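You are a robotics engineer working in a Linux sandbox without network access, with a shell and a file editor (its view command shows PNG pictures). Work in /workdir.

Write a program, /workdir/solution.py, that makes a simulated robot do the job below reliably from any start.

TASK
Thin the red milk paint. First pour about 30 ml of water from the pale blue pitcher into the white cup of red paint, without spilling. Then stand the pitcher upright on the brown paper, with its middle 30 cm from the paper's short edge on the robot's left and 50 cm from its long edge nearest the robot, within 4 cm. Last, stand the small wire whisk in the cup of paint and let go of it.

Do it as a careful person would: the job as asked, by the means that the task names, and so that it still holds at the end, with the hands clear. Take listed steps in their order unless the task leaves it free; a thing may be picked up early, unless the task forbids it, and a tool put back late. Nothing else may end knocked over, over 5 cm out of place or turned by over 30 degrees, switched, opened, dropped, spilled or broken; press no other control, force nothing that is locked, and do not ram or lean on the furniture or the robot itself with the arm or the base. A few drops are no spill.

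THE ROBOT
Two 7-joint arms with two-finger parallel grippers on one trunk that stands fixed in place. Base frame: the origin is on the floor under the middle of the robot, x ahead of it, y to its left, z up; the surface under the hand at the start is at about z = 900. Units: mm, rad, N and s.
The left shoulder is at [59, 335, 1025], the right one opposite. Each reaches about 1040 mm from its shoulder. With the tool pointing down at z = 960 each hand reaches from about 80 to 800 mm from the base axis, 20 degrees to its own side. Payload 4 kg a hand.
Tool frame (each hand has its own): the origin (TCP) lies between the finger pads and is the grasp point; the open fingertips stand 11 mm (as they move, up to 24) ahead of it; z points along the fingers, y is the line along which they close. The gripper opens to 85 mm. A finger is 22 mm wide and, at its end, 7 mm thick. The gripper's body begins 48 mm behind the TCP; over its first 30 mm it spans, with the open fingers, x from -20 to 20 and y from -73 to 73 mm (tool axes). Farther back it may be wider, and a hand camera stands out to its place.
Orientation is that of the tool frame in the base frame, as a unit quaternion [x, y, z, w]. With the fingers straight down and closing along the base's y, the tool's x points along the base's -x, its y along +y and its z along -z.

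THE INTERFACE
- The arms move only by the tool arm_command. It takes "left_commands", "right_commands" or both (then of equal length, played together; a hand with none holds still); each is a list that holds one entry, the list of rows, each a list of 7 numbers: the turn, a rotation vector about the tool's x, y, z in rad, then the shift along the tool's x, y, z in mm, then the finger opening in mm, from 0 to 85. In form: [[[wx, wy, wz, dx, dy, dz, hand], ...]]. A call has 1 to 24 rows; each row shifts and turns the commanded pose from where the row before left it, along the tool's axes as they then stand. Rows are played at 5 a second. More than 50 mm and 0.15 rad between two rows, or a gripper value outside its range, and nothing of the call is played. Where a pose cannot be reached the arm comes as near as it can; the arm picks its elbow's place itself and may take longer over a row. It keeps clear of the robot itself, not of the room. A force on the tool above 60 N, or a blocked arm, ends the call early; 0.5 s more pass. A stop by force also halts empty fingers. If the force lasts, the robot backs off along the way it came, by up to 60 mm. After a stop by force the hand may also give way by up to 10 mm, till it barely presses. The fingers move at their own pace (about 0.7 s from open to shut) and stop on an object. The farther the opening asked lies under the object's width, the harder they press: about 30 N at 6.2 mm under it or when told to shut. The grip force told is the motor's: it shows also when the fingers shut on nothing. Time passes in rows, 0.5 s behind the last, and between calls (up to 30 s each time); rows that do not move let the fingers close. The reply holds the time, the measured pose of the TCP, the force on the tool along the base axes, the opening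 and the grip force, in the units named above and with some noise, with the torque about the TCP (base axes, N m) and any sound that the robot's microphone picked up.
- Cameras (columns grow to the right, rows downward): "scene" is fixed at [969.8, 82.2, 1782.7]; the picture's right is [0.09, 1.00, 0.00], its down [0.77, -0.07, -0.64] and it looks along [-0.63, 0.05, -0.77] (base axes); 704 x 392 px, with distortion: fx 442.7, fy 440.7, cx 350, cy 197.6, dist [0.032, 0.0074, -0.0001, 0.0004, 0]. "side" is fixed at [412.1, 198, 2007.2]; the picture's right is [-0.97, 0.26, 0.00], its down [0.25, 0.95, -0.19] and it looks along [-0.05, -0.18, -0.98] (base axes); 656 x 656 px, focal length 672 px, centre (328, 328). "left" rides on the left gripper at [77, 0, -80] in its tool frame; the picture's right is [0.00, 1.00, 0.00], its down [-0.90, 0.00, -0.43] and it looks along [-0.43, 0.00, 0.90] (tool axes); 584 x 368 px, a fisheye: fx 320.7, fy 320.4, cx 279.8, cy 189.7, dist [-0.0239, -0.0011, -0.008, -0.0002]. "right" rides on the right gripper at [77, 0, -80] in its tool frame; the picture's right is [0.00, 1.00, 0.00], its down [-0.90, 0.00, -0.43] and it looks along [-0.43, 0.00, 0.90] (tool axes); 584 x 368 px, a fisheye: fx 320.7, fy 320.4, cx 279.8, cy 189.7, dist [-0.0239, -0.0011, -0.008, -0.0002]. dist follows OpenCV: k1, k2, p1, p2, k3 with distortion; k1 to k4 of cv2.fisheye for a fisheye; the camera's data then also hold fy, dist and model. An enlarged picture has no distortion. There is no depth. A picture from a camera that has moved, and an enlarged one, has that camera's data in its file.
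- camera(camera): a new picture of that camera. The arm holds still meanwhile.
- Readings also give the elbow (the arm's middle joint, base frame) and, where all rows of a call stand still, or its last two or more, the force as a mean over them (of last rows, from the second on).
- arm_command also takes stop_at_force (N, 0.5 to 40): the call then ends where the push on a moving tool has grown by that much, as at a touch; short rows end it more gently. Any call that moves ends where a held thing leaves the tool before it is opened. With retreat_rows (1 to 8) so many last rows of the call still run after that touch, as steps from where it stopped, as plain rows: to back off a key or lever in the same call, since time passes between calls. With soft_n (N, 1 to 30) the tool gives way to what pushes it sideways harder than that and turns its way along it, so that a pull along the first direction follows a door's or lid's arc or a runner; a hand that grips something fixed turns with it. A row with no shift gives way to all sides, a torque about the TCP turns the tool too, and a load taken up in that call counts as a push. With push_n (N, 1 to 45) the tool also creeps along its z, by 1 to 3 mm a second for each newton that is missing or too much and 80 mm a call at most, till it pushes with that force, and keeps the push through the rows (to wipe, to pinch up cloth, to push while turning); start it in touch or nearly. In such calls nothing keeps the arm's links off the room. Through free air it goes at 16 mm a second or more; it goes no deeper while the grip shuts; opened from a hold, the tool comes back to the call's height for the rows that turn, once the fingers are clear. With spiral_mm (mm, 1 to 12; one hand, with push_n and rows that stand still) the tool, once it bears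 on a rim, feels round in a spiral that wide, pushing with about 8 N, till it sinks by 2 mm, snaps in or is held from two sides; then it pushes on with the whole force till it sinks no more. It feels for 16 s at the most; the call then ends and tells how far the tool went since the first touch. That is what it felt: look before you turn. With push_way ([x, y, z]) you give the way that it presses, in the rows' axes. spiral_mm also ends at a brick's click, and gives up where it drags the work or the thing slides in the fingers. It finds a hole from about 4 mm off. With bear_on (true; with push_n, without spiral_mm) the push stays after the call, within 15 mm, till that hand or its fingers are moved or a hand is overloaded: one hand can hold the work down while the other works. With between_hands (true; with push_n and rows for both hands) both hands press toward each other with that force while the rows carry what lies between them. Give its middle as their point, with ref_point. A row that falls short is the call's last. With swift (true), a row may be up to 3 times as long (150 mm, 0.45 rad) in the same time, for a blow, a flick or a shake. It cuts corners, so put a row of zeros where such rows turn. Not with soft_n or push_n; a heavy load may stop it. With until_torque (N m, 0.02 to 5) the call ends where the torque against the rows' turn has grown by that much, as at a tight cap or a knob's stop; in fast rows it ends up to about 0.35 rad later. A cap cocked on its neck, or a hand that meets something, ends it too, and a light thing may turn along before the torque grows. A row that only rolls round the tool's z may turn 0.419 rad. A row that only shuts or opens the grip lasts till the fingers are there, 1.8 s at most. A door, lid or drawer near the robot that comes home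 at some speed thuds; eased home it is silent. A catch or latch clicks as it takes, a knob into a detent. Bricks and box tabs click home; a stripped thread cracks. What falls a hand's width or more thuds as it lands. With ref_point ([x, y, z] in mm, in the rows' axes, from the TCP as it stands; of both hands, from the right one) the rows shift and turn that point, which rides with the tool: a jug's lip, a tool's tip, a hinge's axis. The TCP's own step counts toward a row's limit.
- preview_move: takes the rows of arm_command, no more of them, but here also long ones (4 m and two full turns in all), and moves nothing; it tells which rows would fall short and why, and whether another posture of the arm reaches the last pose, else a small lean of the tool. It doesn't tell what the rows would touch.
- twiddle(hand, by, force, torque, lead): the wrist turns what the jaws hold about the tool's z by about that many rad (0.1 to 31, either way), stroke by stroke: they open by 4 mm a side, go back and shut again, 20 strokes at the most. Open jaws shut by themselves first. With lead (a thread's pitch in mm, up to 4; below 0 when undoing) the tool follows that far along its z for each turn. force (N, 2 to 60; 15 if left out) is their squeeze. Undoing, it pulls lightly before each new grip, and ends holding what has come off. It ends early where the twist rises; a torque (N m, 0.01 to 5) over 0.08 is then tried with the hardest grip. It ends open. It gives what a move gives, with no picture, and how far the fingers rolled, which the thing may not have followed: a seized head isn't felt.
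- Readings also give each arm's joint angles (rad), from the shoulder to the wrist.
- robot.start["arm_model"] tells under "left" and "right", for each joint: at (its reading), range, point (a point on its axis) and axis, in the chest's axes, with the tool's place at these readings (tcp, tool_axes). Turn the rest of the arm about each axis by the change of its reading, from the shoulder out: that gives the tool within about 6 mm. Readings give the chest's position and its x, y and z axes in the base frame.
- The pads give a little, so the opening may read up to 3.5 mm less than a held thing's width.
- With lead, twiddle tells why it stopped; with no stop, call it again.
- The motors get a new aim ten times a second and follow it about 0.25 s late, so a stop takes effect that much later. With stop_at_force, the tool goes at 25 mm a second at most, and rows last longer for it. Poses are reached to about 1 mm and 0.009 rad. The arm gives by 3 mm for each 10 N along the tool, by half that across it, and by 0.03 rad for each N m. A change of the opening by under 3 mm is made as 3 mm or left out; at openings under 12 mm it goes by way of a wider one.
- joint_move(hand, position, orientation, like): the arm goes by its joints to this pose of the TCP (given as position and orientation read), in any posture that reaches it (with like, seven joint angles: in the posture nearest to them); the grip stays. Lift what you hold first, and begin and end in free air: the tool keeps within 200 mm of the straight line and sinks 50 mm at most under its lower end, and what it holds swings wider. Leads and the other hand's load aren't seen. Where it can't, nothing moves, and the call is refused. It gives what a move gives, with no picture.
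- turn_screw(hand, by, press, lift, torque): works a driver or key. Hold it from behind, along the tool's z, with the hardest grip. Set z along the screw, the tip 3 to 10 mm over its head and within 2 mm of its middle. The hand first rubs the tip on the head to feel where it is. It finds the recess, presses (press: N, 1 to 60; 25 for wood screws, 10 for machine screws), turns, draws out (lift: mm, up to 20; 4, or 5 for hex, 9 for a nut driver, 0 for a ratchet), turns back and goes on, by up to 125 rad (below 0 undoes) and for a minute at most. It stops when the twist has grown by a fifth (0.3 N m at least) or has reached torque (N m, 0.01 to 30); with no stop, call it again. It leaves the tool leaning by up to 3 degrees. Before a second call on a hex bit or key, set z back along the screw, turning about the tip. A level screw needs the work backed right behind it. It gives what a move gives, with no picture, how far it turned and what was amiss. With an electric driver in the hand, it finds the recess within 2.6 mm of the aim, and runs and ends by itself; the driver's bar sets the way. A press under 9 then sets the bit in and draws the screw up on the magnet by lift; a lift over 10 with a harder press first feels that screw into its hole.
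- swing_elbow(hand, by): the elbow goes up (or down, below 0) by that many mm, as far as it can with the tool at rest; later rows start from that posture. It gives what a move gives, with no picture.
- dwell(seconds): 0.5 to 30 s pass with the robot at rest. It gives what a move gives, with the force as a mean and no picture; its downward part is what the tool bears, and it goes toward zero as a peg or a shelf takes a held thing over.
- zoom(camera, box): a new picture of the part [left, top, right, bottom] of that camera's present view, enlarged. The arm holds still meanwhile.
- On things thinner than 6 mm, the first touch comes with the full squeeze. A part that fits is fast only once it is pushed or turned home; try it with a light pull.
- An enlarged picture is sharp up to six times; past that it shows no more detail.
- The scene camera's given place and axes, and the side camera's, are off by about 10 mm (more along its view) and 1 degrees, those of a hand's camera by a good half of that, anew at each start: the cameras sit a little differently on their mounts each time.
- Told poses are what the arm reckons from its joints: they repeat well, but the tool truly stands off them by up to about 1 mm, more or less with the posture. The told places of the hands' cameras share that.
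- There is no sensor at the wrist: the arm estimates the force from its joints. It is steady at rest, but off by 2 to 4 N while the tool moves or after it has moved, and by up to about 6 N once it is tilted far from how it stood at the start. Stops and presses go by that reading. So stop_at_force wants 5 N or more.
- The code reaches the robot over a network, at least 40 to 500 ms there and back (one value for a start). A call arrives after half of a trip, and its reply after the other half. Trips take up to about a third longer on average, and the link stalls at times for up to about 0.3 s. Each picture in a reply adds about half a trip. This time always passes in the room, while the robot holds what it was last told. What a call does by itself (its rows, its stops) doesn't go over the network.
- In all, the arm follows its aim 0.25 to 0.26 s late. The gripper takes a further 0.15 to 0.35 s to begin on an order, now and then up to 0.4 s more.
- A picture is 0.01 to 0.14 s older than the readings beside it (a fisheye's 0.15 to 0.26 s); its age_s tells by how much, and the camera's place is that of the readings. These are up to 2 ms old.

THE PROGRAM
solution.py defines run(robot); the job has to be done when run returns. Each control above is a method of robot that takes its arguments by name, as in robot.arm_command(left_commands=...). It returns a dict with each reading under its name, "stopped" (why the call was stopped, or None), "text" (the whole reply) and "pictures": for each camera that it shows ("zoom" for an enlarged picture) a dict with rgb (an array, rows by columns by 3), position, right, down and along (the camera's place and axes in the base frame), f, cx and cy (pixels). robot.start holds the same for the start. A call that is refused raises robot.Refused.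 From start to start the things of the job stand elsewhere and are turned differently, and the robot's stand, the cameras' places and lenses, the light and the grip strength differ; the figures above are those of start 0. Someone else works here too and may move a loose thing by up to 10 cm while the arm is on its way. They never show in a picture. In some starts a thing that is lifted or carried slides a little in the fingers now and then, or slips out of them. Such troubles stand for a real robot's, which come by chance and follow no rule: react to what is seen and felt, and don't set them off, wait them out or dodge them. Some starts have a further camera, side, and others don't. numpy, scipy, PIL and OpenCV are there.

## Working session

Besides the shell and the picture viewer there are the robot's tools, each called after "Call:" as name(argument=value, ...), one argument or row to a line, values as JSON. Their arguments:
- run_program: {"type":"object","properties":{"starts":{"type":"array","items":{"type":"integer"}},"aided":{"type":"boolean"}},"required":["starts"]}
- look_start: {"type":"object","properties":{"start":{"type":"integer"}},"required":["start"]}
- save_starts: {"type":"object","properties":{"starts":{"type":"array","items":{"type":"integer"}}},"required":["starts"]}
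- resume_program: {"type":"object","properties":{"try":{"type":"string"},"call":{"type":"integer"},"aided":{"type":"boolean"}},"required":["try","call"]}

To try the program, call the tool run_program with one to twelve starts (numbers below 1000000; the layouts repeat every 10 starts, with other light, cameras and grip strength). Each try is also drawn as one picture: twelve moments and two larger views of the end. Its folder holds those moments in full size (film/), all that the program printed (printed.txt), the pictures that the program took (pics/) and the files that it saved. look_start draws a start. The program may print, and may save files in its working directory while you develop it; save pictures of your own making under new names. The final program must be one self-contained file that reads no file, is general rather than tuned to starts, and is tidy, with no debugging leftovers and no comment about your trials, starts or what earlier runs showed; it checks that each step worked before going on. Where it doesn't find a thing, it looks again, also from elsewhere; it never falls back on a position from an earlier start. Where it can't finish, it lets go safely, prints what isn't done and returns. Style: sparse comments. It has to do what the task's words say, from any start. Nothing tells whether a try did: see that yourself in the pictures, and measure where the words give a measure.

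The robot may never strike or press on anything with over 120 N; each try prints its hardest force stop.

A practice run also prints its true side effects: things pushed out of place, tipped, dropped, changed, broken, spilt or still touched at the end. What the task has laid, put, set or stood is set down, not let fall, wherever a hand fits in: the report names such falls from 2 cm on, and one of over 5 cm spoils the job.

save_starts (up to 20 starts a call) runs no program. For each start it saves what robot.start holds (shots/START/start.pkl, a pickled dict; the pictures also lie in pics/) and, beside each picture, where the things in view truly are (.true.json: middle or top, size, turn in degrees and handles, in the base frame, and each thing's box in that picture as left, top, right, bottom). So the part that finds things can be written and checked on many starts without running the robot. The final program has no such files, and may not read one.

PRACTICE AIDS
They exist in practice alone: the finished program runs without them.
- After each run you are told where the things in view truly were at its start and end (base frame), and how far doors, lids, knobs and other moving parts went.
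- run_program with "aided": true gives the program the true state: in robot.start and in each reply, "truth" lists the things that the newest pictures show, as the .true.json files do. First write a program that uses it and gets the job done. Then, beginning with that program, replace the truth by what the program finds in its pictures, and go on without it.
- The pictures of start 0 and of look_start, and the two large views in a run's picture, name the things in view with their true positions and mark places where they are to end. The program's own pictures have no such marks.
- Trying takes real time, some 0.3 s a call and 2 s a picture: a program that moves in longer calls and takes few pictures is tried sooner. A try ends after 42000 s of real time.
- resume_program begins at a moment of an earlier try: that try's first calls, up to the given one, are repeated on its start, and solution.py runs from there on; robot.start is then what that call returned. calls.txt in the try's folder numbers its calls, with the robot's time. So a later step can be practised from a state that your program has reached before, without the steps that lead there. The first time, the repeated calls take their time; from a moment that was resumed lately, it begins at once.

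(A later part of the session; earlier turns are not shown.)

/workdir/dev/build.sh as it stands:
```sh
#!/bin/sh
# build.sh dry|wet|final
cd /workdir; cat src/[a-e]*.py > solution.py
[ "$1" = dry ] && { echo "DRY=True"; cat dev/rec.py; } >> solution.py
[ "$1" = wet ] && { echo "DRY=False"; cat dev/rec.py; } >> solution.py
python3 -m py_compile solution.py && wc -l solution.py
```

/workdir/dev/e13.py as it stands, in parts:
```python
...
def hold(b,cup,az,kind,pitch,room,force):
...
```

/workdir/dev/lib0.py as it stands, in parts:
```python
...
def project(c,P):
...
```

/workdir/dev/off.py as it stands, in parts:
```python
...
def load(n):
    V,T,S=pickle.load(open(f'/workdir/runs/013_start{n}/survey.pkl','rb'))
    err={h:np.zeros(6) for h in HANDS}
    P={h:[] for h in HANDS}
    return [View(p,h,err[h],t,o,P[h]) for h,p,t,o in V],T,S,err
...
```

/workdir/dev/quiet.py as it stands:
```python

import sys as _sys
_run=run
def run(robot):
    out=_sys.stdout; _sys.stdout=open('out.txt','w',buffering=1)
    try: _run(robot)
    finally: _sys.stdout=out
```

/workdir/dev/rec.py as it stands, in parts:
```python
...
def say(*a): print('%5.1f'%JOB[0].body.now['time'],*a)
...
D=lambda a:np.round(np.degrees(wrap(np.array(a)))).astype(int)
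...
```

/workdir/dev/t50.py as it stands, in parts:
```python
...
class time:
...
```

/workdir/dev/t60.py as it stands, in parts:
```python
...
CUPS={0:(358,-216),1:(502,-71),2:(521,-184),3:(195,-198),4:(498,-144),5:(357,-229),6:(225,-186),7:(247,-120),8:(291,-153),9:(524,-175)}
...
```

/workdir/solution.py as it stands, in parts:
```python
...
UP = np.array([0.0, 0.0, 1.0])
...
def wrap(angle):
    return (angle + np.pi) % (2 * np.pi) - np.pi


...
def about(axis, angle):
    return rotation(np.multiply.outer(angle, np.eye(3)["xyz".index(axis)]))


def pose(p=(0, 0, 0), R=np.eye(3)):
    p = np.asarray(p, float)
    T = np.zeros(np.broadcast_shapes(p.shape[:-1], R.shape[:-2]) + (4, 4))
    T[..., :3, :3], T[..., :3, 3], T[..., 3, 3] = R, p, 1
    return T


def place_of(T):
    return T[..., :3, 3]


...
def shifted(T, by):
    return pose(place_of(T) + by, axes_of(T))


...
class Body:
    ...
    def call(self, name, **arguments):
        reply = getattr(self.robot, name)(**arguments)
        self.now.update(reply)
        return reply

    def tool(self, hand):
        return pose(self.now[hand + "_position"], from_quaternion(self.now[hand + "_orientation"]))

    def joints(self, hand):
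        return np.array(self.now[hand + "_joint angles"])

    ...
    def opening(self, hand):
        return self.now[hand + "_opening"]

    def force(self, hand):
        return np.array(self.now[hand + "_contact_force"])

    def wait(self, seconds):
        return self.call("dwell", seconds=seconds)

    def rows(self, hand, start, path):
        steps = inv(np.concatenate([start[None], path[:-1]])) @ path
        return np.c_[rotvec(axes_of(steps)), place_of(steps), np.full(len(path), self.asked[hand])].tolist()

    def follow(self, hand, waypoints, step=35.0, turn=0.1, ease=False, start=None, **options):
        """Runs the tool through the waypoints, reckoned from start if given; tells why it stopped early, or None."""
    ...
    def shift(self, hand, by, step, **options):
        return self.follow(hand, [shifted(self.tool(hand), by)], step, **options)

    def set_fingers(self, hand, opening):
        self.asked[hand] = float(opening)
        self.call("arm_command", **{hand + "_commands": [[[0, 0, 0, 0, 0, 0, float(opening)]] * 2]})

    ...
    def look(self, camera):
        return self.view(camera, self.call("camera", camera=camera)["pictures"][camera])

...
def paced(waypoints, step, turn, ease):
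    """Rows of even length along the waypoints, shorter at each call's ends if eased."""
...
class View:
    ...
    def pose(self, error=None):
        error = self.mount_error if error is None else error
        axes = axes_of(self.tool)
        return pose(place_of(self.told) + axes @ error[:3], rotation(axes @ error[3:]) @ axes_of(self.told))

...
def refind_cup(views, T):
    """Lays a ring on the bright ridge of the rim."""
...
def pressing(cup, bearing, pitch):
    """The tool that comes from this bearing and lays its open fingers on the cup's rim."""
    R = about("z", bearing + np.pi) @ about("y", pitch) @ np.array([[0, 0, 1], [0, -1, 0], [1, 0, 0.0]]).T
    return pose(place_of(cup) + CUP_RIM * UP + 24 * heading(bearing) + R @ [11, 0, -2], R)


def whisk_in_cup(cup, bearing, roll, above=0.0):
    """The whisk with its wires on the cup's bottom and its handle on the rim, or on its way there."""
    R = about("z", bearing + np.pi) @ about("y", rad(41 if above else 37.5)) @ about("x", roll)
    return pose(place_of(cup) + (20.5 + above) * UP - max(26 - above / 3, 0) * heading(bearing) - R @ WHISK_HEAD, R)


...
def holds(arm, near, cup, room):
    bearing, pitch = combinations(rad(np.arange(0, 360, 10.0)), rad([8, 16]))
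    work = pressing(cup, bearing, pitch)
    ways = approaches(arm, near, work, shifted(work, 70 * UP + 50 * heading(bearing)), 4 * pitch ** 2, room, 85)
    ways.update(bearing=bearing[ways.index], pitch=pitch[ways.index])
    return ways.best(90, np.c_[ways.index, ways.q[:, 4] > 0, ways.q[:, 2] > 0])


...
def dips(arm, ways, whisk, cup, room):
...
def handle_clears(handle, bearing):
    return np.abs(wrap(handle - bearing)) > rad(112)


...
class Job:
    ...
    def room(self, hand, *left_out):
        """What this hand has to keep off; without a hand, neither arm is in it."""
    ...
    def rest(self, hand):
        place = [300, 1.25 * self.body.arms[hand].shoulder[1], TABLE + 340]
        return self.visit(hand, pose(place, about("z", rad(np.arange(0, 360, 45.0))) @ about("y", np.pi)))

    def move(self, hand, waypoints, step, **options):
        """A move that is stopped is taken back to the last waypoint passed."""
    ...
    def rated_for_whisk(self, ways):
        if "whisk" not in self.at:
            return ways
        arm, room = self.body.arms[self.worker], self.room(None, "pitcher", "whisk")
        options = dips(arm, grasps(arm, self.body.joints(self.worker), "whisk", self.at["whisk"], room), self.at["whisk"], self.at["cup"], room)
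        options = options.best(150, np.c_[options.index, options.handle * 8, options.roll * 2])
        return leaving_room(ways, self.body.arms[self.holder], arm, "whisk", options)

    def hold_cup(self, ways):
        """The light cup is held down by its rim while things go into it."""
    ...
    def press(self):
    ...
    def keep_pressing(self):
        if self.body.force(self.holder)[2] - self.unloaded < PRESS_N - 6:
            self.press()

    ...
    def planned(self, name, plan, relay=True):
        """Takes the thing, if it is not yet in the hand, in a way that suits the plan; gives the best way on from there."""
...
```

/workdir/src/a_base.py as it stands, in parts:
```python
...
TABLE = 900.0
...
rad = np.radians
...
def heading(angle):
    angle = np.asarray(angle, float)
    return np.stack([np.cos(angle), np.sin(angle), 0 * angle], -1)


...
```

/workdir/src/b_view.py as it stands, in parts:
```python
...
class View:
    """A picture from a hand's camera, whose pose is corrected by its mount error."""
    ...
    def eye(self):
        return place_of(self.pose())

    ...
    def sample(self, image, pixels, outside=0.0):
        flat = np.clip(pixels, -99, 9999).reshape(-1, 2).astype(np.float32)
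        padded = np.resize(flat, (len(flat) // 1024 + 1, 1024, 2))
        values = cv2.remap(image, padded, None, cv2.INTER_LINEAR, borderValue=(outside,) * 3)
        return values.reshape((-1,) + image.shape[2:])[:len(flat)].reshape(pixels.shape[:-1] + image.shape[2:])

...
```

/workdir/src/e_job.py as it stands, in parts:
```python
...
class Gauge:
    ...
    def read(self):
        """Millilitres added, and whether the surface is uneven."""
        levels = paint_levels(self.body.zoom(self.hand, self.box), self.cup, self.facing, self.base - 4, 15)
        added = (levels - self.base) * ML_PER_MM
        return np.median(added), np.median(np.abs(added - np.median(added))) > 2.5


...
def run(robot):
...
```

View /workdir/dev/m.png

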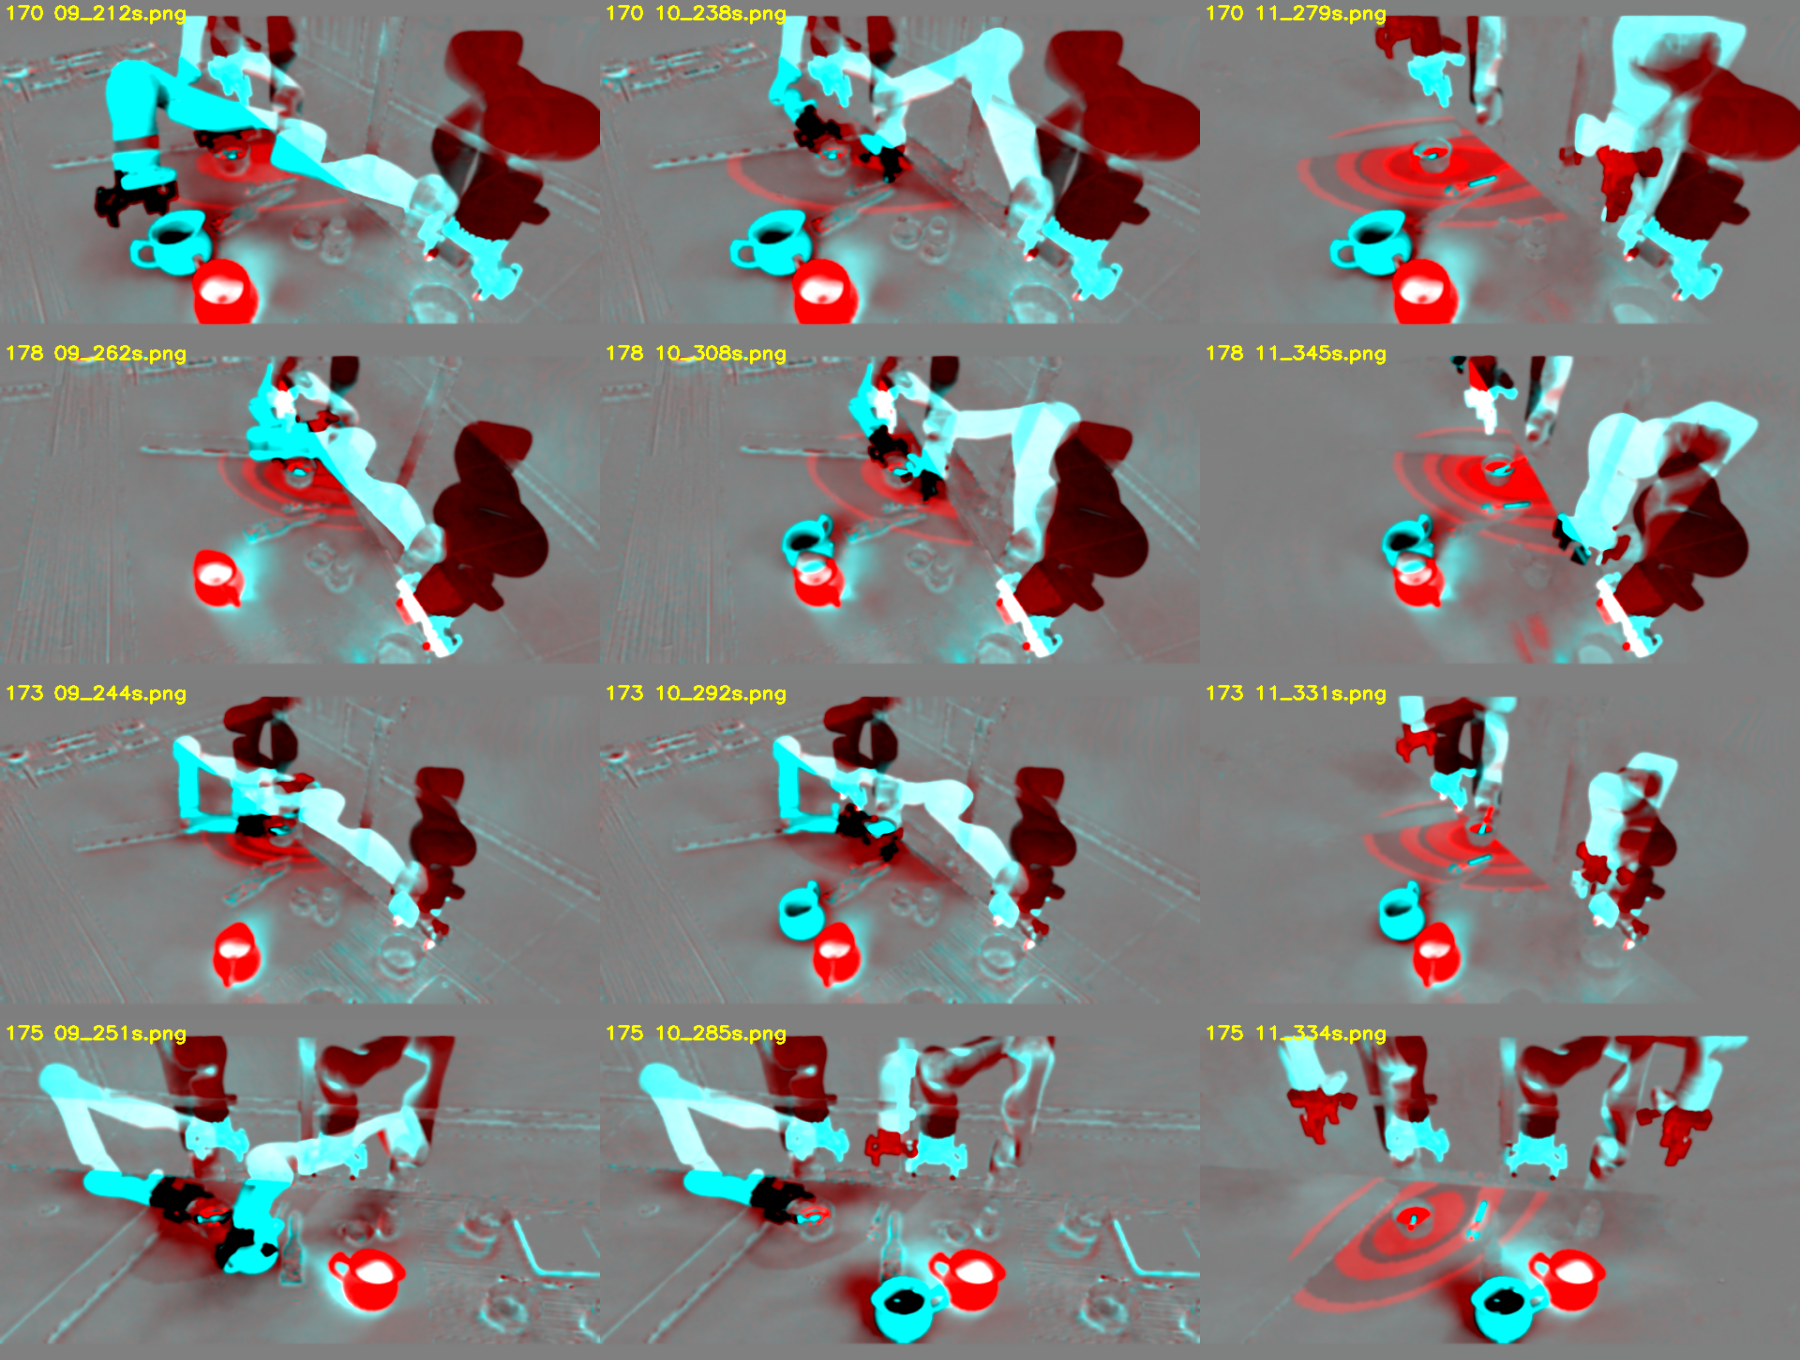

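```bash
cd /workdir; for r in runs/01[4-9]* runs/02* runs/030*; do f=$r/printed.txt; [ -f $r/out.txt ] && f=$r/out.txt; echo "$(basename $r): $(head -c 170 $f | head -1)"; done | cut -c1-200; sed -n 1,30p dev/x1.py | cut -c1-250; ls dev/x*.py
```

```text
014_start4: grip 2 ease 1.0 yaw 159.99999999997937
015_start4: 1 58 40.8 59.2 60 [599.0, -190.0, 1073.0] [498.0, -144.0, 938.0] 0 [ -1.    0.2 -11.3]
016_start4: 0 58 43.6 59.2 60 [732.0, -237.0, 1075.0] [498.0, -144.0, 938.0] 0 [ -1.2   1.2 -10.7]
017_start4: None
018_start4: 58 42.0 60 [498.0, -144.0, 938.0] 0 [ -1.8   0.9 -12.9]
019_start4: [0.24184476 0.66446302 0.70710678] [0.08843313 0.32278892 0.94233056]
020_start4: wait 100.8 [500.0, -141.0, 939.0] 1 159.0 [-1.  -1.5  2.2] 8.5
021_start4: whisk az [] []
023_start24: {'test': 'whisk', 'kind': 'pinch', 'az': 250, 'pitch': 30, 'force': 1.5, 'step': 1.0, 'fwd': 12, 'high': 8, 'release': [14, 20]}
023_start4: {'test': 'whisk', 'kind': None, 'az': 250, 'pitch': 8, 'force': 15, 'step': 1.0, 'fwd': 12, 'high': 8, 'release': [14, 20]}
023_start44: {'test': 'pour', 'kind': 'press', 'az': 250, 'pitch': 8, 'force': 15, 'step': 0.6, 'fwd': 12, 'high': 8, 'release': [14, 20]}
023_start94: {'test': 'pour', 'kind': 'pinch', 'az': 250, 'pitch': 30, 'force': 0, 'step': 1.6, 'fwd': 12, 'high': -5, 'release': [26]}
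024_start14: {'test': 'whisk', 'kind': 'press', 'az': 250, 'pitch': 8, 'force': 15, 'step': 1.0, 'fwd': 12, 'high': 8, 'release': [3.5, 12]}
024_start24: {'test': 'whisk', 'kind': 'pinch', 'az': 250, 'pitch': 30, 'force': 1.5, 'step': 1.0, 'fwd': 12, 'high': 8, 'release': [3.5, 12]}
025_start14: {'test': 'whisk', 'kind': 'press', 'az': 250, 'pitch': 8, 'force': 15, 'step': 1.0, 'fwd': 12, 'high': 8, 'release': [3.5, 12]}
025_start24: {'test': 'whisk', 'kind': 'pinch', 'az': 250, 'pitch': 30, 'force': 1.5, 'step': 1.0, 'fwd': 12, 'high': 8, 'release': [3.5, 12]}
025_start4: {'test': 'whisk', 'kind': None, 'az': 250, 'pitch': 8, 'force': 15, 'step': 1.0, 'fwd': 12, 'high': 8, 'release': [3.5, 12]}
026_start14: {'test': 'whisk', 'kind': 'press', 'az': 250, 'pitch': 8, 'force': 15, 'step': 1.0, 'fwd': 12, 'high': 8, 'release': [3.5, 12]}
026_start24: {'test': 'whisk', 'kind': 'pinch', 'az': 250, 'pitch': 30, 'force': 1.5, 'step': 1.0, 'fwd': 12, 'high': 8, 'release': [3.5, 12]}
026_start34: {'test': 'pour', 'kind': 'press', 'az': 250, 'pitch': 8, 'force': 7, 'step': 1.0, 'fwd': 12, 'high': 8, 'release': [3.5, 12]}
026_start4: {'test': 'whisk', 'kind': None, 'az': 250, 'pitch': 8, 'force': 15, 'step': 1.0, 'fwd': 12, 'high': 8, 'release': [3.5, 12]}
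026_start44: {'test': 'pour', 'kind': 'press', 'az': 250, 'pitch': 8, 'force': 15, 'step': 0.6, 'fwd': 12, 'high': 8, 'release': [3.5, 12]}
026_start54: {'test': 'pour', 'kind': 'press', 'az': 250, 'pitch': 8, 'force': 15, 'step': 1.6, 'fwd': 12, 'high': 8, 'release': [3.5, 12]}
026_start74: {'test': 'pour', 'kind': 'pinch', 'az': 250, 'pitch': 30, 'force': 1.5, 'step': 1.0, 'fwd': 12, 'high': 8, 'release': [3.5, 12]}
026_start84: {'test': 'pour', 'kind': 'pinch', 'az': 250, 'pitch': 45, 'force': 1.5, 'step': 0.6, 'fwd': 12, 'high': 0, 'release': [3.5, 12]}
026_start94: {'test': 'pour', 'kind': 'pinch', 'az': 250, 'pitch': 30, 'force': 0, 'step': 1.6, 'fwd': 12, 'high': -5, 'release': [3.5, 12]}
027_start14: {'az': 250, 'force': 17, 'dips': 6, 'presses': 0, 'step': 6, 'up': 1.0}
027_start24: {'az': 250, 'force': 17, 'dips': 0, 'presses': 6, 'step': 6, 'up': 1.0}
027_start34: {'az': 250, 'force': 17, 'dips': 1, 'presses': 0, 'step': 2, 'up': 0.4}
027_start4: {'az': 250, 'force': 17, 'dips': 1, 'presses': 0, 'step': 6, 'up': 1.0}
027_start44: {'az': 250, 'force': 17, 'dips': 0, 'presses': 6, 'step': 6, 'up': 5}
027_start74: {'az': 250, 'force': 17, 'dips': 0, 'presses': 6, 'step': 6, 'up': 0.4}
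027_start84: {'az': 250, 'force': 28, 'dips': 1, 'presses': 0, 'step': 6, 'up': 5}
028_start0:  49.2 survey 9 pitcher err [-1.3 -1.1  0. ] yaw 0.2 tilt 0.0/0 cup err [-0.2  1.1] tilt 0 whisk err [-0.   1.4] tilt 4 [662.  67. 900.]
028_start2:  47.7 survey 9 pitcher err [ 0.8 -0.1  0. ] yaw -0.1 tilt 0.0/0 cup err [-0.5  1.4] tilt 0 whisk err [-1.   1.8] tilt 4 [661.  19. 900.]
028_start8:  45.1 survey 9 pitcher err [-1.3  1.4  0. ] yaw 0.2 tilt 0.0/0 cup err [-0.3 -0.9] tilt 0 whisk err [-0.7 -0.2] tilt 4 [660. 120. 900.]
029_start100:  42.6 survey 9 pitcher err [-0.5  1.9  0. ] yaw -0.3 tilt 0.0/0 cup err [1.2 1. ] tilt 0 whisk err [ 1.1 -0.1] tilt 4 [662.  67. 900.]
029_start101:  49.2 survey 9 pitcher err [-0.5  0.5  0. ] yaw 0.4 tilt 0.0/0 cup err [-0.6 -0.1] tilt 0 whisk err [0.3 0.4] tilt 4 [662. 119. 900.]
029_start102:  48.0 survey 9 pitcher err [-0.   0.2  0. ] yaw 0.5 tilt 0.0/0 cup err [ 0.5 -1.3] tilt 0 whisk err [-0.  -1.3] tilt 4 [661.  21. 900.]
029_start103:  41.4 survey 9 pitcher err [-1.7  2.   0. ] yaw -0.4 tilt 0.0/0 cup err [-1.5 -0.5] tilt 0 whisk err [-0.4 -0.2] tilt 4 [661.  19. 900.]
029_start104:  46.5 survey 9 pitcher err [-0.8  0.2  0. ] yaw 0.5 tilt 0.0/0 cup err [0.3 0.4] tilt 0 whisk err [0.7 0.3] tilt 4 [663. 117. 900.]
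029_start105:  52.6 survey 9 pitcher err [-0.4 -1.1  0. ] yaw 0.3 tilt 0.0/0 cup err [-0.3  0.3] tilt 0 whisk err [0.2 1.1] tilt 4 [661.  68. 900.]
029_start106:  42.6 survey 9 pitcher err [ 0.4 -0.5  0. ] yaw 0.4 tilt 0.0/0 cup err [ 1.5 -0.4] tilt 0 whisk err [0.7 0. ] tilt 4 [663.  81. 900.]
029_start107:  49.2 survey 9 pitcher err [-1.   1.1  0. ] yaw -0.5 tilt 0.0/0 cup err [-1.5 -0.6] tilt 0 whisk err [ 0.1 -0.8] tilt 4 [712. 117. 900.]
029_start108:  43.8 survey 9 pitcher err [-0.2  1.   0. ] yaw 0.2 tilt 0.0/0 cup err [1.2 1.5] tilt 0 whisk err [0.4 1.6] tilt 4 [662. 118. 900.]
029_start109:  53.6 survey 9 pitcher err [-0.2  0.4  0. ] yaw -0.0 tilt 0.0/0 cup err [0.6 0.4] tilt 0 whisk err [0.3 1.1] tilt 4 [662.  22. 900.]
029_start54:  42.6 survey 9 pitcher err [-1.1 -0.9  0. ] yaw 0.2 tilt 0.0/0 cup err [ 1.7 -0.2] tilt 0 whisk err [ 0.8 -0.9] tilt 4 [662. 118. 900.]
030_start110:  46.9 survey 9 pitcher err [-1.3 -0.9  0. ] yaw 0.2 tilt 0.0/0 cup err [ 1.2 -0.5] tilt 0 whisk err [1. 0.] tilt 4 [663.  68. 900.]
030_start111:  49.3 survey 9 pitcher err [-0.9 -1.4  0. ] yaw 0.3 tilt 0.0/0 cup err [ 0.5 -0.6] tilt 0 whisk err [ 0.3 -0.7] tilt 4 [662. 117. 900.]
030_start112:  52.6 survey 9 pitcher err [0.6 0.9 0. ] yaw 0.3 tilt 0.0/0 cup err [1.9 0.2] tilt 0 whisk err [1.1 0.7] tilt 4 [663.  19. 900.]
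030_start113:  48.9 survey 9 pitcher err [-0.8 -2.2  0. ] yaw -0.2 tilt 0.0/0 cup err [-2.8  0.5] tilt 0 whisk err [-2.3  1.6] tilt 4 [658.  23. 900.]
030_start114:  43.2 survey 9 pitcher err [-0.9 -2.7  0. ] yaw 0.5 tilt 0.0/0 cup err [ 1.1 -0.7] tilt 0 whisk err [ 1.1 -0.4] tilt 4 [662. 121. 900.]
030_start115:  56.0 survey 9 pitcher err [ 0.9 -0.7  0. ] yaw 0.7 tilt 0.0/0 cup err [ 1.3 -0.4] tilt 0 whisk err [0.4 0.1] tilt 4 [661.  71. 900.]
030_start116:  41.5 survey 9 pitcher err [ 0.6 -1.1  0. ] yaw 0.3 tilt 0.0/0 cup err [-0.8 -0.5] tilt 0 whisk err [-1.1 -0.2] tilt 4 [661.  75. 900.]
030_start117:  54.7 survey 9 pitcher err [-2.2 -0.9  0. ] yaw -0.9 tilt 0.0/0 cup err [-0.5 -0.4] tilt 0 whisk err [0.4 0. ] tilt 4 [711. 119. 900.]
030_start118:  41.8 survey 9 pitcher err [2.5 2.3 0. ] yaw -0.3 tilt 0.0/0 cup err [0.3 0.4] tilt 0 whisk err [0.5 0.4] tilt 4 [663. 117. 900.]
030_start119:  42.2 survey 9 pitcher err [2.  0.7 0. ] yaw -0.3 tilt 0.0/0 cup err [-0.4  1.3] tilt 0 whisk err [1.5 2.5] tilt 4 [665.  19. 900.]
DEFAULT=dict(force=19,pitch=8,lean=0,bear=True,bearing=-120,release='old',touches=4)
def bear(j,force,lean,rows=4):
    b=j.body; h=j.holder; way=-UP*np.cos(lean)-heading(j.hold.bearing)*np.sin(lean)
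    b.call('arm_command',**{h+'_commands':[[[0,0,0,0,0,0,b.asked[h]]]*rows]},push_n=float(np.clip(force-j.f0@way,1,45)),push_way=(way@axes_of(b.tool(h))).tolist(),bear_on=True)
def state(j):
    f=j.body.force(j.holder)-j.f0; c=TRUTH['paint cup']; return 'F r%.0f t%.0f z%.0f z=%.1f cup %d,%d/%d'%(f@heading(j.hold.bearing),f@heading(j.hold.bearing+np.pi/2),f[2],j.body.tool(j.holder)[2,3],*c['centre'][:2],c['yaw'])
def experiment(j,V):
    b=j.body; lean=rad(V['lean']); stain(j,'start')
    def press():
        j.f0=b.force(j.holder); j.fine=Fine(j); say('over')
        for _ in range(24):
            f=(b.force(j.holder)-j.f0)[2]
            if f>V['force']-2: break
            b.shift(j.holder,-1.5*UP-(f>4)*heading(j.hold.bearing)*np.tan(lean)*1.5,2)
        say('pressed',state(j))
        if V['bear']: bear(j,V['force'],lean); b.wait(1); say('bear',state(j))
    j.press=press
    j.hold_cup(one_hold(j,V['bearing'],V['pitch']))
    def plan(ways,whisk):
        ways=dips(b.arms['left'],ways,whisk,j.at['cup'],j.room('left','whisk')); return ways(handle_clears(ways.handle,j.hold.bearing))
    way=j.planned('whisk',plan); stain(j,'taken'); say('whisk',D(way.handle),D(way.roll),b.opening('left'))
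    j.move('left',way.path[:-1]@j.grip,22); fine=Fine(j); say('ready',state(j))
    at=lambda above: whisk_in_cup(j.at['cup'],way.handle,way.roll,above)@j.grip
    for k in range(V['touches']):
        j.move('left',[at(31)],10); a=fine.read(); j.move('left',[at(60)],10); b.wait(4); say('touch',a,fine.read(),state(j)); stain(j,'touch')
    j.move('left',[at(0)],6); b.wait(4); say('dip',fine.read(),state(j)); stain(j,'dip')
    j.held=None; b.set_fingers('left',25); j.withdraw('left',70); b.wait(4); say('let go',fine.read(),state(j)); b.wait(10); say('waited',fine.read()); stain(j,'let go')
    if V['release']=='fade':
        for f in(12,7,3): bear(j,f,lean,8); say('fade',state(j))
    b.shift(j.holder,14*UP,1 if V['release']!='slow' else .4); say('lifted',state(j)); b.wait(5); say('end',state(j)); stain(j,'end')
dev/x0.py
dev/x1.py
dev/x2.py
dev/x3.py
dev/x4.py
dev/x5.py
dev/x6.py
```

```bash
cd /workdir; cat > dev/t67.py <<'E'
exec(open('/workdir/dev/t60.py').read().split('def amounts')[0])
def profs(run):
    d=glob.glob('/workdir/runs/*_start'+run)[0]; J=json.load(open(d+'/pics/000_scene.json')); fs=sorted(glob.glob(d+'/film/*.png'))
    F=[cv2.GaussianBlur(cv2.imread(f)[...,::-1].astype(np.float32),(0,0),1.) for f in fs]
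    v=View({**J,'rgb':F[0]},'scene',np.zeros(6),np.eye(4),0,[])
    cup=np.array(CUPS[int(run[-1])],float)
    r=np.arange(70,520,15.); P=np.r_[cup,TABLE]+r[:,None,None]*heading(rad(np.arange(0,360,2.))); px=v.project(P)
    ok=(px>2).all(-1)&(px<v.size-2).all(-1)&(P[...,0]>185)&(P[...,0]<875)&(P[...,1]<300)
    A=np.log(v.sample(F[0],px)+5); ref=np.median(A[ok&(r[:,None]<300)],0); ok&=(np.abs((A-ref)[...,0]-(A-ref)[...,2])<.1)&(np.abs(A-ref)[...,1]<.4)
    print(run,'       ',*['%3d'%x for x in r])
    for f,im in list(zip(fs,F))[-5:]:
        dd=np.log(v.sample(im,px)+5)-A; m=ok&(np.abs(dd[...,1]-np.median(dd[...,1][ok]))<.3)
        for nm,e,s in(('rg',dd[...,0]-dd[...,1],1000),(' g',dd[...,1],200)):
            p=np.array([np.median(e[i][m[i]]) if m[i].sum()>8 else 0 for i in range(len(r))]); p-=np.median(p[-4:])
            print(f.split('/')[-1][3:-4].rjust(8),nm,*['%3d'%(x*s) for x in p])
for a in sys.argv[1:]: profs(a)
E
python3 dev/t67.py 170 178 175 177; sed -n 95,135p runs/043_start171/calls.txt | tr '\n' ';'; ls runs/043_start171/pics | grep png | tail -22 | tr '\n' ' '
```

```text
170          70  85 100 115 130 145 160 175 190 205 220 235 250 265 280 295 310 325 340 355 370 385 400 415 430 445 460 475 490 505
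    159s rg  45  25  23   3  12   1   0   0  -3  -1   0   0   0  -1  -1  -1  -1  -2  -2  -2   0   0  -1   0   0   0   0   0   0   0
    159s  g -48 -40 -37 -36 -29 -28 -23 -19 -15 -17 -18 -15 -11  -7  -2   0   0   0   0   1   0   0   0   0   0   0   0   0   0   0
    176s rg   0   0  14  21  32   3   3   0   2   0   0   0   0  -1  -1   0  -1   0  -1  -1   0   0   0   0   0   0   0   0   0   0
    176s  g -40 -44 -44 -45 -42 -37 -35 -29 -19 -20 -20 -15 -12  -9  -5   0   0   0   0   1   0   0   0   0   0   0   0   0   0   0
    212s rg  57  56  39   9   4   3   1   0  -3  -1   0  -3  -3  -3  -4  -5  -7  -5  -3  -4  -3  -2  -4  -2  -2  -1  -1   0   0   0
    212s  g -29 -27 -25 -35 -27 -24 -25 -25 -22 -18 -15 -14 -13 -10 -11  -6  -2  -4  -4  -2  -3  -3  -1  -1  -1  -1  -1   0   0   1
    238s rg  -4  -5   0   0  -3  -1  -2  -2  -2  -1   2   0   0   0   0   0  -1   0   0   0   0   0   0   0  -1  -1  -1   0   0   0
    238s  g -42 -34 -18 -14 -11 -13 -14 -17 -15 -14 -12  -9  -8  -7  -7  -5  -4  -3  -1   0   0   0   0   0   0   0   0   0   0   1
    279s rg  59  59  60  58  56  54  53  53  51  47  21   5   4  21   9   2   1   1   1   0   0   0   0   0   0   0   0   0   0   0
    279s  g -45 -44 -42 -43 -30 -32 -31 -30 -26 -22 -21 -19 -10  -8  -7  -6  -3  -3  -2   0   1   0   0   0   0   0  -1   0   0   0
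178          70  85 100 115 130 145 160 175 190 205 220 235 250 265 280 295 310 325 340 355 370 385 400 415 430 445 460 475 490 505
    197s rg   0   0   0  -3   1   1   1  -3  -2  -3  -1   0   4   1   0  -1  -1  -1   0   0   0  -1  -1   0  -1  -1   0   0   0   0
    197s  g -23 -22 -21 -21 -21 -19 -15 -10 -16 -11 -13 -12 -15 -13 -10  -9  -8  -4  -1   0   0   1   1   0   0   0   0   0   0   0
    234s rg  32  47  18   1   9  14   3   2   2   0   0   2   3   2   0   0   0  -2  -1  -2  -1   0  -1   0  -1   0   0   0   0   0
    234s  g -31 -34 -30 -27 -24 -22 -17 -18 -11 -13 -13 -13 -12 -10  -8  -5  -4  -2  -1   0   0   0   0   0   1   1   0   0   0   0
    262s rg  47  51  50  37  12  35  39  18   5  11  11   6   2   0   2   1   0   0   0  -1  -1   0   0   0   0  -1   0   0   0   0
    262s  g -43 -46 -46 -43 -36 -33 -30 -29 -21 -22 -19 -16 -16 -10  -9  -6  -4  -2  -1   0   0   0   0   0   1   2   0   0   0   0
    308s rg -10  28  43  47  53  56  43  22  10   6   6   8  12  10   5   4   2   1   2   1   0   0   0   0   0   0   0   0   0   0
    308s  g -49 -50 -43 -37 -34 -28 -22 -21 -17 -15 -12 -12 -12 -11 -10 -11  -9  -4  -3  -5  -1   0   0   0   0   0   0   0   0   0
    345s rg 133  95  58  77  70  56  55  38  51  54  49  22   5   9  22  14   8   6   5   3   1   1   0   1   0   0   0   0   0   0
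    345s  g -63 -59 -46 -47 -38 -33 -32 -28 -24 -24 -20 -18 -13 -12 -13 -13 -11  -8  -8  -7  -5  -3  -3  -2  -1  -1  -1   0   0   0
175          70  85 100 115 130 145 160 175 190 205 220 235 250 265 280 295 310 325 340 355 370 385 400 415 430 445 460 475 490 505
    174s rg   4   3   2   2   1   0   0  -1   0  -2  -1  -1  -1  -2  -2  -1  -1   0   0   0   0   0   0   0   0  -1   0   0   0   0
    174s  g  -6 -11 -14 -11  -8  -6  -6   0  -3  -3  -2   0   0   1   1   1   1   1   2   2   0  -1  -2  -1  -1   0   0   0   0   0
    208s rg   4   3   2   2   1   1   0  -1   0  -2   0   0   0   0   0   0   0   0   0   0   0   0   0   0   0   0   0   0   0   0
    208s  g -19 -24 -22 -15  -9  -7 -13  -7  -6  -1   0  -1   2   2   2   1   1   2   2   2   0   0   0   0  -1  -1   0   0   0   0
    251s rg -134 -144   2  -1  -1  -3   0  -3  -3  -3  -4  -3  -4  -4  -2  -3  -2  -1  -1  -1  -1   0  -1   0   0   0   0   0   0   0
    251s  g -41 -22 -33 -32 -27 -26 -25 -21 -18 -14 -10  -9  -6  -3  -3  -2  -1  -1   0   0   0   0  -1  -2  -1   0  -1   0   0   0
    285s rg   5   3   2   0   0  -1  -1  -1   0   0   0   0   0   0  -1  -1  -1   0  -2  -1  -1  -1  -1  -1   0   0   0   0   0   0
    285s  g  -3  -3  -6  -8  -6  -7 -11  -9  -8  -6  -5  -2   0   0   0   0   0   0   0   0  -1  -1  -2  -2  -2   0   0   0   0   0
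    334s rg  48  57  56  53  21   4  21  20   7   3   2   1   1   3   0   0   0   0   0   1   1   1   1   0   1   0   0   0   0   0
    334s  g -16 -16 -18 -19 -14 -12 -12 -13  -9  -7  -5  -4  -6  -2   0   0   0   0   0   1   1   1   1   1   0   0   0   0   0   0
177          70  85 100 115 130 145 160 175 190 205 220 235 250 265 280 295 310 325 340 355 370 385 400 415 430 445 460 475 490 505
    183s rg  -3   1   3   5   6   3   1   0   0  -1   0   0  -2   0  -2  -1  -2  -1  -1   0   0  -1  -1  -1  -1   0   0   0   0   0
    183s  g  -7 -10 -19 -18 -16 -15 -15 -14 -12 -12  -7  -5  -4  -6  -4  -4  -5  -5  -5  -3  -1   0   0   0   0   0   0   0   0   0
    221s rg   2   3   4   3   3   1   0   0   0   0   0   0   0   0  -1   0  -1   0  -1   0   0   0   0   0   0   0   0   0   0   0
    221s  g   3   2   4   6   5   4   4  -2   0  -2  -1  -2  -2  -2  -2  -2  -1  -1  -1   0   0   0   0   0   0   0   0   0   0   0
    263s rg  19   1   1   0  25   6   1   0   0   0   0   0   0  -2  -2  -1  -2   0  -1   0   0  -1   0   0   0   0   0   0   0   0
    263s  g  -7  -7  -8  -8 -12 -10 -10 -18  -8  -9  -3  -3  -3  -3  -2  -1  -1  -1   0   0   0   0   0   0   0   0   0   0   0   0
    295s rg   1   2   2   5   5  12   6   1   3   2   1   1   1   0   0   0   0   0   0   2   2   1   0   0   0   0   0   0   0   0
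    295s  g  -6  -8  -2   2   3   3   5  -5   0  -1   2   0  -1   0  -1  -2  -2  -2  -2  -2   0   0   0   0   0   0   0   0   0   0
    337s rg  64  55  55  56  53  31  10  34  51  46  34  30   4   2   0   0   0  -1  -1  -1   0   0   0   0   0   0   0   0   0   0
    337s  g -19 -14 -12 -12  -5  -2  -6  -6 -12 -14  -5  -8  -5  -7  -8  -8  -5  -8  -6  -4  -1  -1  -1  -1  -1  -1   0   0   0   0
95 191.4 s camera;96 195.7 s arm_command;97 197.5 s dwell;98 199.8 s arm_command;99 202.8 s arm_command;100 207.6 s dwell;101 210.3 s arm_command;102 215.0 s joint_move;103 215.3 s camera;104 217.6 s joint_move;105 218.0 s camera;106 223.4 s joint_move;107 223.7 s camera;108 238.2 s joint_move;109 240.3 s arm_command;110 241.7 s arm_command;111 242.1 s camera;112 243.6 s arm_command;113 243.9 s camera;114 247.1 s arm_command;115 248.7 s arm_command;116 250.8 s arm_command;117 253.4 s arm_command;118 253.8 s camera;119 256.0 s arm_command;120 259.9 s arm_command;121 260.2 s camera;122 263.9 s arm_command;123 264.3 s camera;124 267.3 s arm_command;125 267.6 s camera;126 270.0 s arm_command;127 272.6 s arm_command;128 275.0 s arm_command;129 276.7 s arm_command;130 279.1 s arm_command;131 279.5 s camera;132 281.6 s arm_command;133 294.9 s joint_move;134 297.0 s arm_command;135 298.6 s arm_command;096_zoom.png 099_zoom.png 101_zoom.png 103_zoom.png 105_zoom.png 109_zoom.png 110_zoom.png 111_zoom.png 114_left.png 124_left.png 126_left.png 129_left.png 134_left.png 136_left.png 142_left.png 145_left.png 147_left.png 150_left.png 157_left.png 163_left.png 165_left.png 180_left.png 
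```

```bash
cd /workdir; cat dev/resume.py | cut -c1-250; cat dev/x0.py | cut -c1-250; cat dev/mk.sh; sed -n 112,130p runs/042_start160/calls.txt | tr '\n' ';'; wc -l runs/042*/calls.txt; tail -22 runs/042_start160/out.txt | cut -c1-160
```

```text
BASE={'arm_model': {'left': {'at': [-0.42394, 0.09076, 0.44366, 1.32087, -0.0391, 1.73817, -2.28219], 'range': [[-3.05433, 3.05433], [-2.19911, 2.19911], [-3.05433, 3.05433], [0.03491, 2.53073], [-3.05433, 3.05433], [-2.04204, 2.04204], [-3.05433, 3.
def resumed(robot):
    if 'arm_model' not in robot.start or 'left_position' not in robot.start:
        class R:
            pass
        r=R()
        for k in ('arm_command','camera','zoom','dwell','joint_move','preview_move','swing_elbow','Refused'): setattr(r,k,getattr(robot,k))
        r.start={**BASE,**robot.start,**robot.dwell(seconds=.5)}
        return r
    return robot

import pickle,sys,time,traceback,base64,zlib,os
np.set_printoptions(linewidth=200,suppress=True,precision=2)
D=lambda a:np.round(np.degrees(wrap(np.array(a)))).astype(int)
TRUTH={}; LOG=[]; JOB=[]; LAST=[0,0]
_call=Body.call
def call(self,name,**a):
    r=_call(self,name,**a)
    for t in r.get('truth',[]) or []: TRUTH[t['name']]=t
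    if r.get('stopped'): print('STOP',name,str(r['stopped'])[:80])
    if TRUTH['paint cup']['tilt']>5: raise SystemExit
    return r
Body.call=call
def say(*a):
    t=JOB[0].body.now['time']; r=time.time(); print('%5.1f [%.0f/%.1f]'%(t,r-LAST[1],t-LAST[0]),*a); LAST[:]=t,r
Job.confirm=lambda s,h,n:None
def profile(view,cup,facing,lo,hi):
    h=np.arange(lo,hi,.05); d=heading(facing[:,None]+rad(np.linspace(-4,4,15)))
    p=place_of(cup)+d[:,:,None]*(43+.11*h)[:,None]+h[:,None]*UP
    rgb=view.sample(view.rgb,view.project(p)).mean(1)+4; return h,np.log(rgb[...,1]/rgb[...,0])
class Fine:
    def __init__(s,j):
        s.j=j; s.g=Gauge(j.body,j.holder,j.at['cup'],j.hold.bearing); s.z0=None; s.read()
    def read(s):
        g=s.g; v=s.j.body.zoom(g.hand,g.box); LOG.append((s.j.body.now['time'],'gauge',cv2.imencode('.png',v.rgb.astype(np.uint8))[1])); z=[]
        for f,b in zip(g.facing,g.base):
            h,p=profile(v,g.cup,np.array([f]),b-4,b+4); d=ndimage.gaussian_filter1d(p[0],8,order=1,mode='nearest'); w=np.maximum(d-.5*d.max(),0); z.append(w@h/w.sum())
        z=np.array(z)
        if s.z0 is None: s.z0=z
        d=(z-s.z0)*6.9; return '%.1f~%.1f'%(np.median(d),np.median(np.abs(d-np.median(d))))
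def stain(j,tag):
    p=j.body.call('camera',camera='scene')['pictures']['scene']; LOG.append((j.body.now['time'],tag,cv2.imencode('.png',np.ascontiguousarray(p['rgb']))[1]))
def setup(robot):
    for t in robot.start['truth']: TRUTH[t['name']]=t
    j=Job(robot); JOB.append(j); LAST[1]=time.time()
    if 'side' in robot.start['pictures']: j.body.call('camera',camera='side')
    j.fixed=Room(np.frombuffer(zlib.decompress(base64.b64decode(HMAP)),np.uint8).reshape(92,150)*1.0)
    j.at={k:np.array(v) for k,v in AT.items()}; j.at['cup']=pose(np.r_[TRUTH['paint cup']['centre'][:2],TABLE]); w=TRUTH['mini whisk']
    j.at['whisk']=pose(np.r_[w['centre'][:2],908.2]-36.5*heading(rad(w['yaw'])),about('z',rad(w['yaw']))@about('y',-rad(4.5)))
    j.at['pitcher']=jug_true(); j.stand=np.array(STAND)
    return j
def jug_true():
    t=TRUTH['pale blue pitcher']; y=rad(t['yaw']); return pose(np.r_[t['centre'][:2],TABLE]+19.6*heading(y),about('z',y))
def one_hold(j,bearing,pitch):
    arm=j.body.arms[j.holder]; b=rad(np.array([bearing],float)); p=rad(np.array([pitch],float)); work=pressing(j.at['cup'],b,p)
    w=approaches(arm,j.body.joints(j.holder),work,shifted(work,70*UP+50*heading(b)),p,j.room(None,'cup'),85); w.update(bearing=b[w.index],pitch=p[w.index]); return w.best(20)
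def run(robot):
    T0=time.time(); out=sys.stdout; sys.stdout=open('out.txt','w',buffering=1)
    try:
        V=dict(DEFAULT); V.update(VARIANTS[tuple(robot.start['pictures']['scene']['position'])]); print(VARIANTS[tuple(robot.start['pictures']['scene']['position'])]); experiment(setup(robot),V)
    except BaseException: traceback.print_exc(file=sys.stdout)
    finally:
        print('end real %.1f min'%((time.time()-T0)/60),os.getcwd()); sys.stdout=out; pickle.dump(LOG,open('log.pkl','wb'))
#!/bin/sh
cd /workdir; cat "$@" dev/quiet.py > solution.py; python3 -m py_compile solution.py && echo ok
112 200.3 s arm_command;113 200.4 s camera;114 201.9 s arm_command;115 202.1 s camera;116 204.9 s arm_command;117 206.0 s arm_command;118 207.9 s arm_command;119 209.5 s arm_command;120 215.0 s arm_command;121 218.7 s arm_command;122 221.1 s arm_command;123 222.6 s arm_command;124 224.4 s arm_command;125 227.9 s arm_command;126 229.7 s arm_command;127 231.4 s arm_command;128 231.6 s camera;129 242.2 s joint_move;130 254.0 s joint_move;  130 runs/042_start160/calls.txt
  137 runs/042_start161/calls.txt
  142 runs/042_start162/calls.txt
  170 runs/042_start163/calls.txt
  142 runs/042_start164/calls.txt
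  130 runs/042_start165/calls.txt
  168 runs/042_start166/calls.txt
  153 runs/042_start167/calls.txt
  147 runs/042_start168/calls.txt
  145 runs/042_start169/calls.txt
 1464 total
159.0 gauge tilt 55.8 ml 28.8 Fz 21 58.4 None None real 1518
159.0 gauge tilt 55.8 ml 29.1 Fz 21 58.4 None None real 1529
159.0 gauge tilt 55.8 ml 29.1 Fz 21 58.4 None None real 1541
159.0 SETTLE 29.1 expected 29.6
162.1 way pitcher {'swing': 0.0, 'ease': 0.76, 'cost': 0.16} open 58.4
165.5 grip  sh [82 83 83 83 84 75] turn [ 1.1 -0.1 -3.7] mm 8.4 open 58.4 z 60
170.3 grip  sh [81 81 82 82 82 71] turn [ 0.6  0.2 -3.7] mm 7.0 open 58.4 z 64
174.2 grip  sh [82 82 82 82 82 73] turn [ 0.6 -0.  -3.6] mm 7.6 open 58.4 z 18
178.5 STOP arm_command stopped in row 7 (left hand): the force on the tool changed by as much as was as
182.2 set down dz -0.1
184.4 confirm pitcher  share 0.91
186.7 FINAL ml 28.8 reckoned 29.1
197.2 travel left {'index': 3.0, 'handle': 15, 'roll': 25, 'ease': 0.27, 'cost': 0.16}
200.3 confirm whisk  share 0.91
201.9 Fz 19.7 z 986.5 arm_command left_commands
201.9 confirm whisk  share 0.70
209.5 way whisk {'handle': 15, 'roll': 25, 'ease': 0.27, 'cost': 0.03} open 9.9
227.9 freed real 2038
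231.4 whisk share 0.66 None None
242.2 freed real 2057
Done, with about 29 ml poured.
254.0 end real 34.5 min
```

```bash
cd /workdir; cat > dev/x7.py <<'E'

PICS=[]
def snap(j,tag):
    p=j.body.call('camera',camera='scene')['pictures']['scene']; PICS.append((j.body.now['time'],tag,cv2.imencode('.png',np.ascontiguousarray(p['rgb']))[1]))
def cupnow(j):
    j.body.look(j.holder); c=TRUTH['paint cup']; w=TRUTH['mini whisk']; return c['centre'][:2],c['yaw'],c['tilt'],w['centre'],w['yaw'],w['tilt']
def rws(b,hand,start,pts,step,turn,opening):
    r=np.array(b.rows(hand,start,paced(np.concatenate([start[None],np.reshape(pts,(-1,4,4))]),step,turn,False))); r[:,6]=opening; return r
def both(b,L,R=None):
    if R is None: r=b.call('arm_command',left_commands=[L.tolist()])
    else:
        n=max(len(L),len(R)); pad=lambda X:np.r_[X,np.tile(np.r_[np.zeros(6),X[-1,6]],(n-len(X),1))]
        r=b.call('arm_command',left_commands=[pad(L).tolist()],right_commands=[pad(R).tolist()])
    b.asked['left']=float(L[-1,6]); return r['stopped']
def pour(j):
    import os
    b=j.body; n=int(os.getcwd().split('start')[-1]); h=j.holder
    ways=j.rated_for_whisk(holds(b.arms[h],b.joints(h),j.at['cup'],j.room(None,'cup')))
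    j.rest(j.worker); j.hold_cup(ways)
    def plan(ways,whisk):
        ways=dips(b.arms['left'],ways,whisk,j.at['cup'],j.room('left','whisk')); return ways(handle_clears(ways.handle,j.hold.bearing))
    way=j.planned('whisk',plan); j.move('left',way.path[:-2]@j.grip,22); grip=j.grip
    at=lambda above: whisk_in_cup(j.at['cup'],way.handle,way.roll,above)@grip
    snap(j,'zero'); j.move('left',[at(15)],16,turn=.04); b.wait(1); j.move('left',[at(63)],12,turn=.04)
    for t in range(8): b.wait(5); snap(j,'warm%d'%t)
    try:
      for k in range(10):
        v='ABCDE'[(k+n//10)%5]; j.keep_pressing(); snap(j,'%d%s before'%(k,v)); c0=cupnow(j); lap=[]; t0=time.time()
        def L(tag):
            nonlocal t0
            lap.append('%s %.0f'%(tag,time.time()-t0)); t0=time.time()
        def after(tag):
            b.wait(8); L('w'); snap(j,'%d%s %s 8'%(k,v,tag)); b.wait(7); snap(j,'%d%s %s 16'%(k,v,tag)); L('w')
        j.held=None
        dip=np.r_[rws(b,'left',b.tool('left'),[at(15),at(0)],16,.04,0),[[0,0,0,0,0,0,25]]]
        back=rws(b,'left',at(0),[at(0)@pose([0,0,-40])],12,.1,25); rel=rws(b,h,b.tool(h),[shifted(b.tool(h),20*UP)],4,.1,85)
        if v in 'AE':
            both(b,dip); L('dip')
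            if v=='E': after('dip')
            both(b,back); L('back')
            if v=='E': after('back')
            b.shift(h,20*UP,4); L('free')
        if v=='B': both(b,np.r_[dip,back]); L('dipback'); b.shift(h,20*UP,4); L('free')
        if v=='C': both(b,np.r_[dip,back],np.r_[np.tile([0,0,0,0,0,0,85.],(len(dip),1)),rel]); L('all')
        if v=='D': both(b,dip); L('dip'); both(b,back,rel); L('backfree')
        after('end'); c=cupnow(j); say('X',k,v,*lap,'cup',np.subtract(c[0],c0[0]),c[1]-c0[1],c[2],'whisk',np.subtract(c[3][:2],c[0]),c[3][2],D(rad(c[4])-way.handle-np.pi),c[5])
        if c[2]>5 or k==9: break
        T=refind_cup([b.look(h)],j.at['cup'])
        if T is not None: j.at['cup']=T
        j.move(h,[shifted(pressing(j.at['cup'],j.hold.bearing,j.hold.pitch),3*UP)],6); b.wait(.5); j.unloaded=b.force(h)[2]; b.shift(h,-7*UP,3); j.press()
        c=cupnow(j); R=about('z',rad(c[4]))@about('y',rad(c[5]))@about('x',way.roll); W=pose(np.array(c[3])-R@[36.5,0,0],R)
        G=at(0); G=shifted(G,place_of(W@grip)-place_of(G)) if abs(wrap(rad(c[4])-way.handle-np.pi))<.12 else W@grip
        b.follow('left',[G@pose([0,0,-30]),G],10); b.set_fingers('left',0)
        if abs(b.opening('left')-10)>3: say('X missed',b.opening('left')); break
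        b.follow('left',[at(15),at(63)],14,turn=.05); j.held='whisk'; b.wait(10); snap(j,'%d recovered'%k); b.wait(25)
    finally: pickle.dump(PICS,open('pics.pkl','wb'))
Job.pour=pour
Job.stand_jug=lambda s:None
Job.stand_whisk=lambda s:None
Job.clear_off=lambda s:None
_a2=attempt
attempt=lambda step,tries=8:_a2(step,1 if step.__name__=='pour' else tries)
E
sh dev/build.sh wet; cat dev/x7.py >> solution.py; python3 -m py_compile solution.py; grep -h "whisk share" runs/03[0-6]*/out.txt | grep centre | head -2 | cut -c1-500; grep -h "'mini whisk'" -r runs/02[5-7]*/printed.txt | head -2 | cut -c1-400; python3 -c "
import json,glob
for t in json.load(open(glob.glob('/workdir/shots/*/pics/*scene*.true.json')[0])):
    if 'whisk' in str(t): print(t)"
```

```text
1732 solution.py
249.5 whisk share 0.58 {'name': 'mini whisk', 'centre': [526.0, -68.0, 960.0], 'size': [173.0, 33.0, 32.0], 'yaw': -165.0, 'tilt': 38, 'foot_top_z': [893.0, 1027.0]} {'name': 'paint cup', 'centre': [502.0, -71.0, 938.0], 'size': [114.0, 111.0, 75.0], 'yaw': -75.0, 'tilt': 0, 'foot_top_z': [900.0, 976.0]}
278.4 whisk share 0.63 {'name': 'mini whisk', 'centre': [543.0, -169.0, 961.0], 'size': [173.0, 33.0, 32.0], 'yaw': -132.0, 'tilt': 38, 'foot_top_z': [894.0, 1027.0]} {'name': 'paint cup', 'centre': [521.0, -183.0, 938.0], 'size': [114.0, 111.0, 75.0], 'yaw': 108.0, 'tilt': 0, 'foot_top_z': [900.0, 976.0]}
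```

```bash
cd /workdir; python3 - <<'E'
s=open('dev/x7.py').read()
i=s.index('Job.pour=pour')
s=s[:i]+'''_r2=run
def run(robot):
    global attempt
    if robot.start.get('truth'):
        Job.pour=pour; Job.stand_jug=Job.stand_whisk=Job.clear_off=lambda s:None
        a=attempt; attempt=lambda step,tries=8:a(step,1 if step.__name__=='pour' else tries)
    _r2(robot)
'''
open('dev/x7.py','w').write(s)
E
sh dev/build.sh wet; cat dev/x7.py >> solution.py; python3 -m py_compile solution.py
```

```text
1732 solution.py
```

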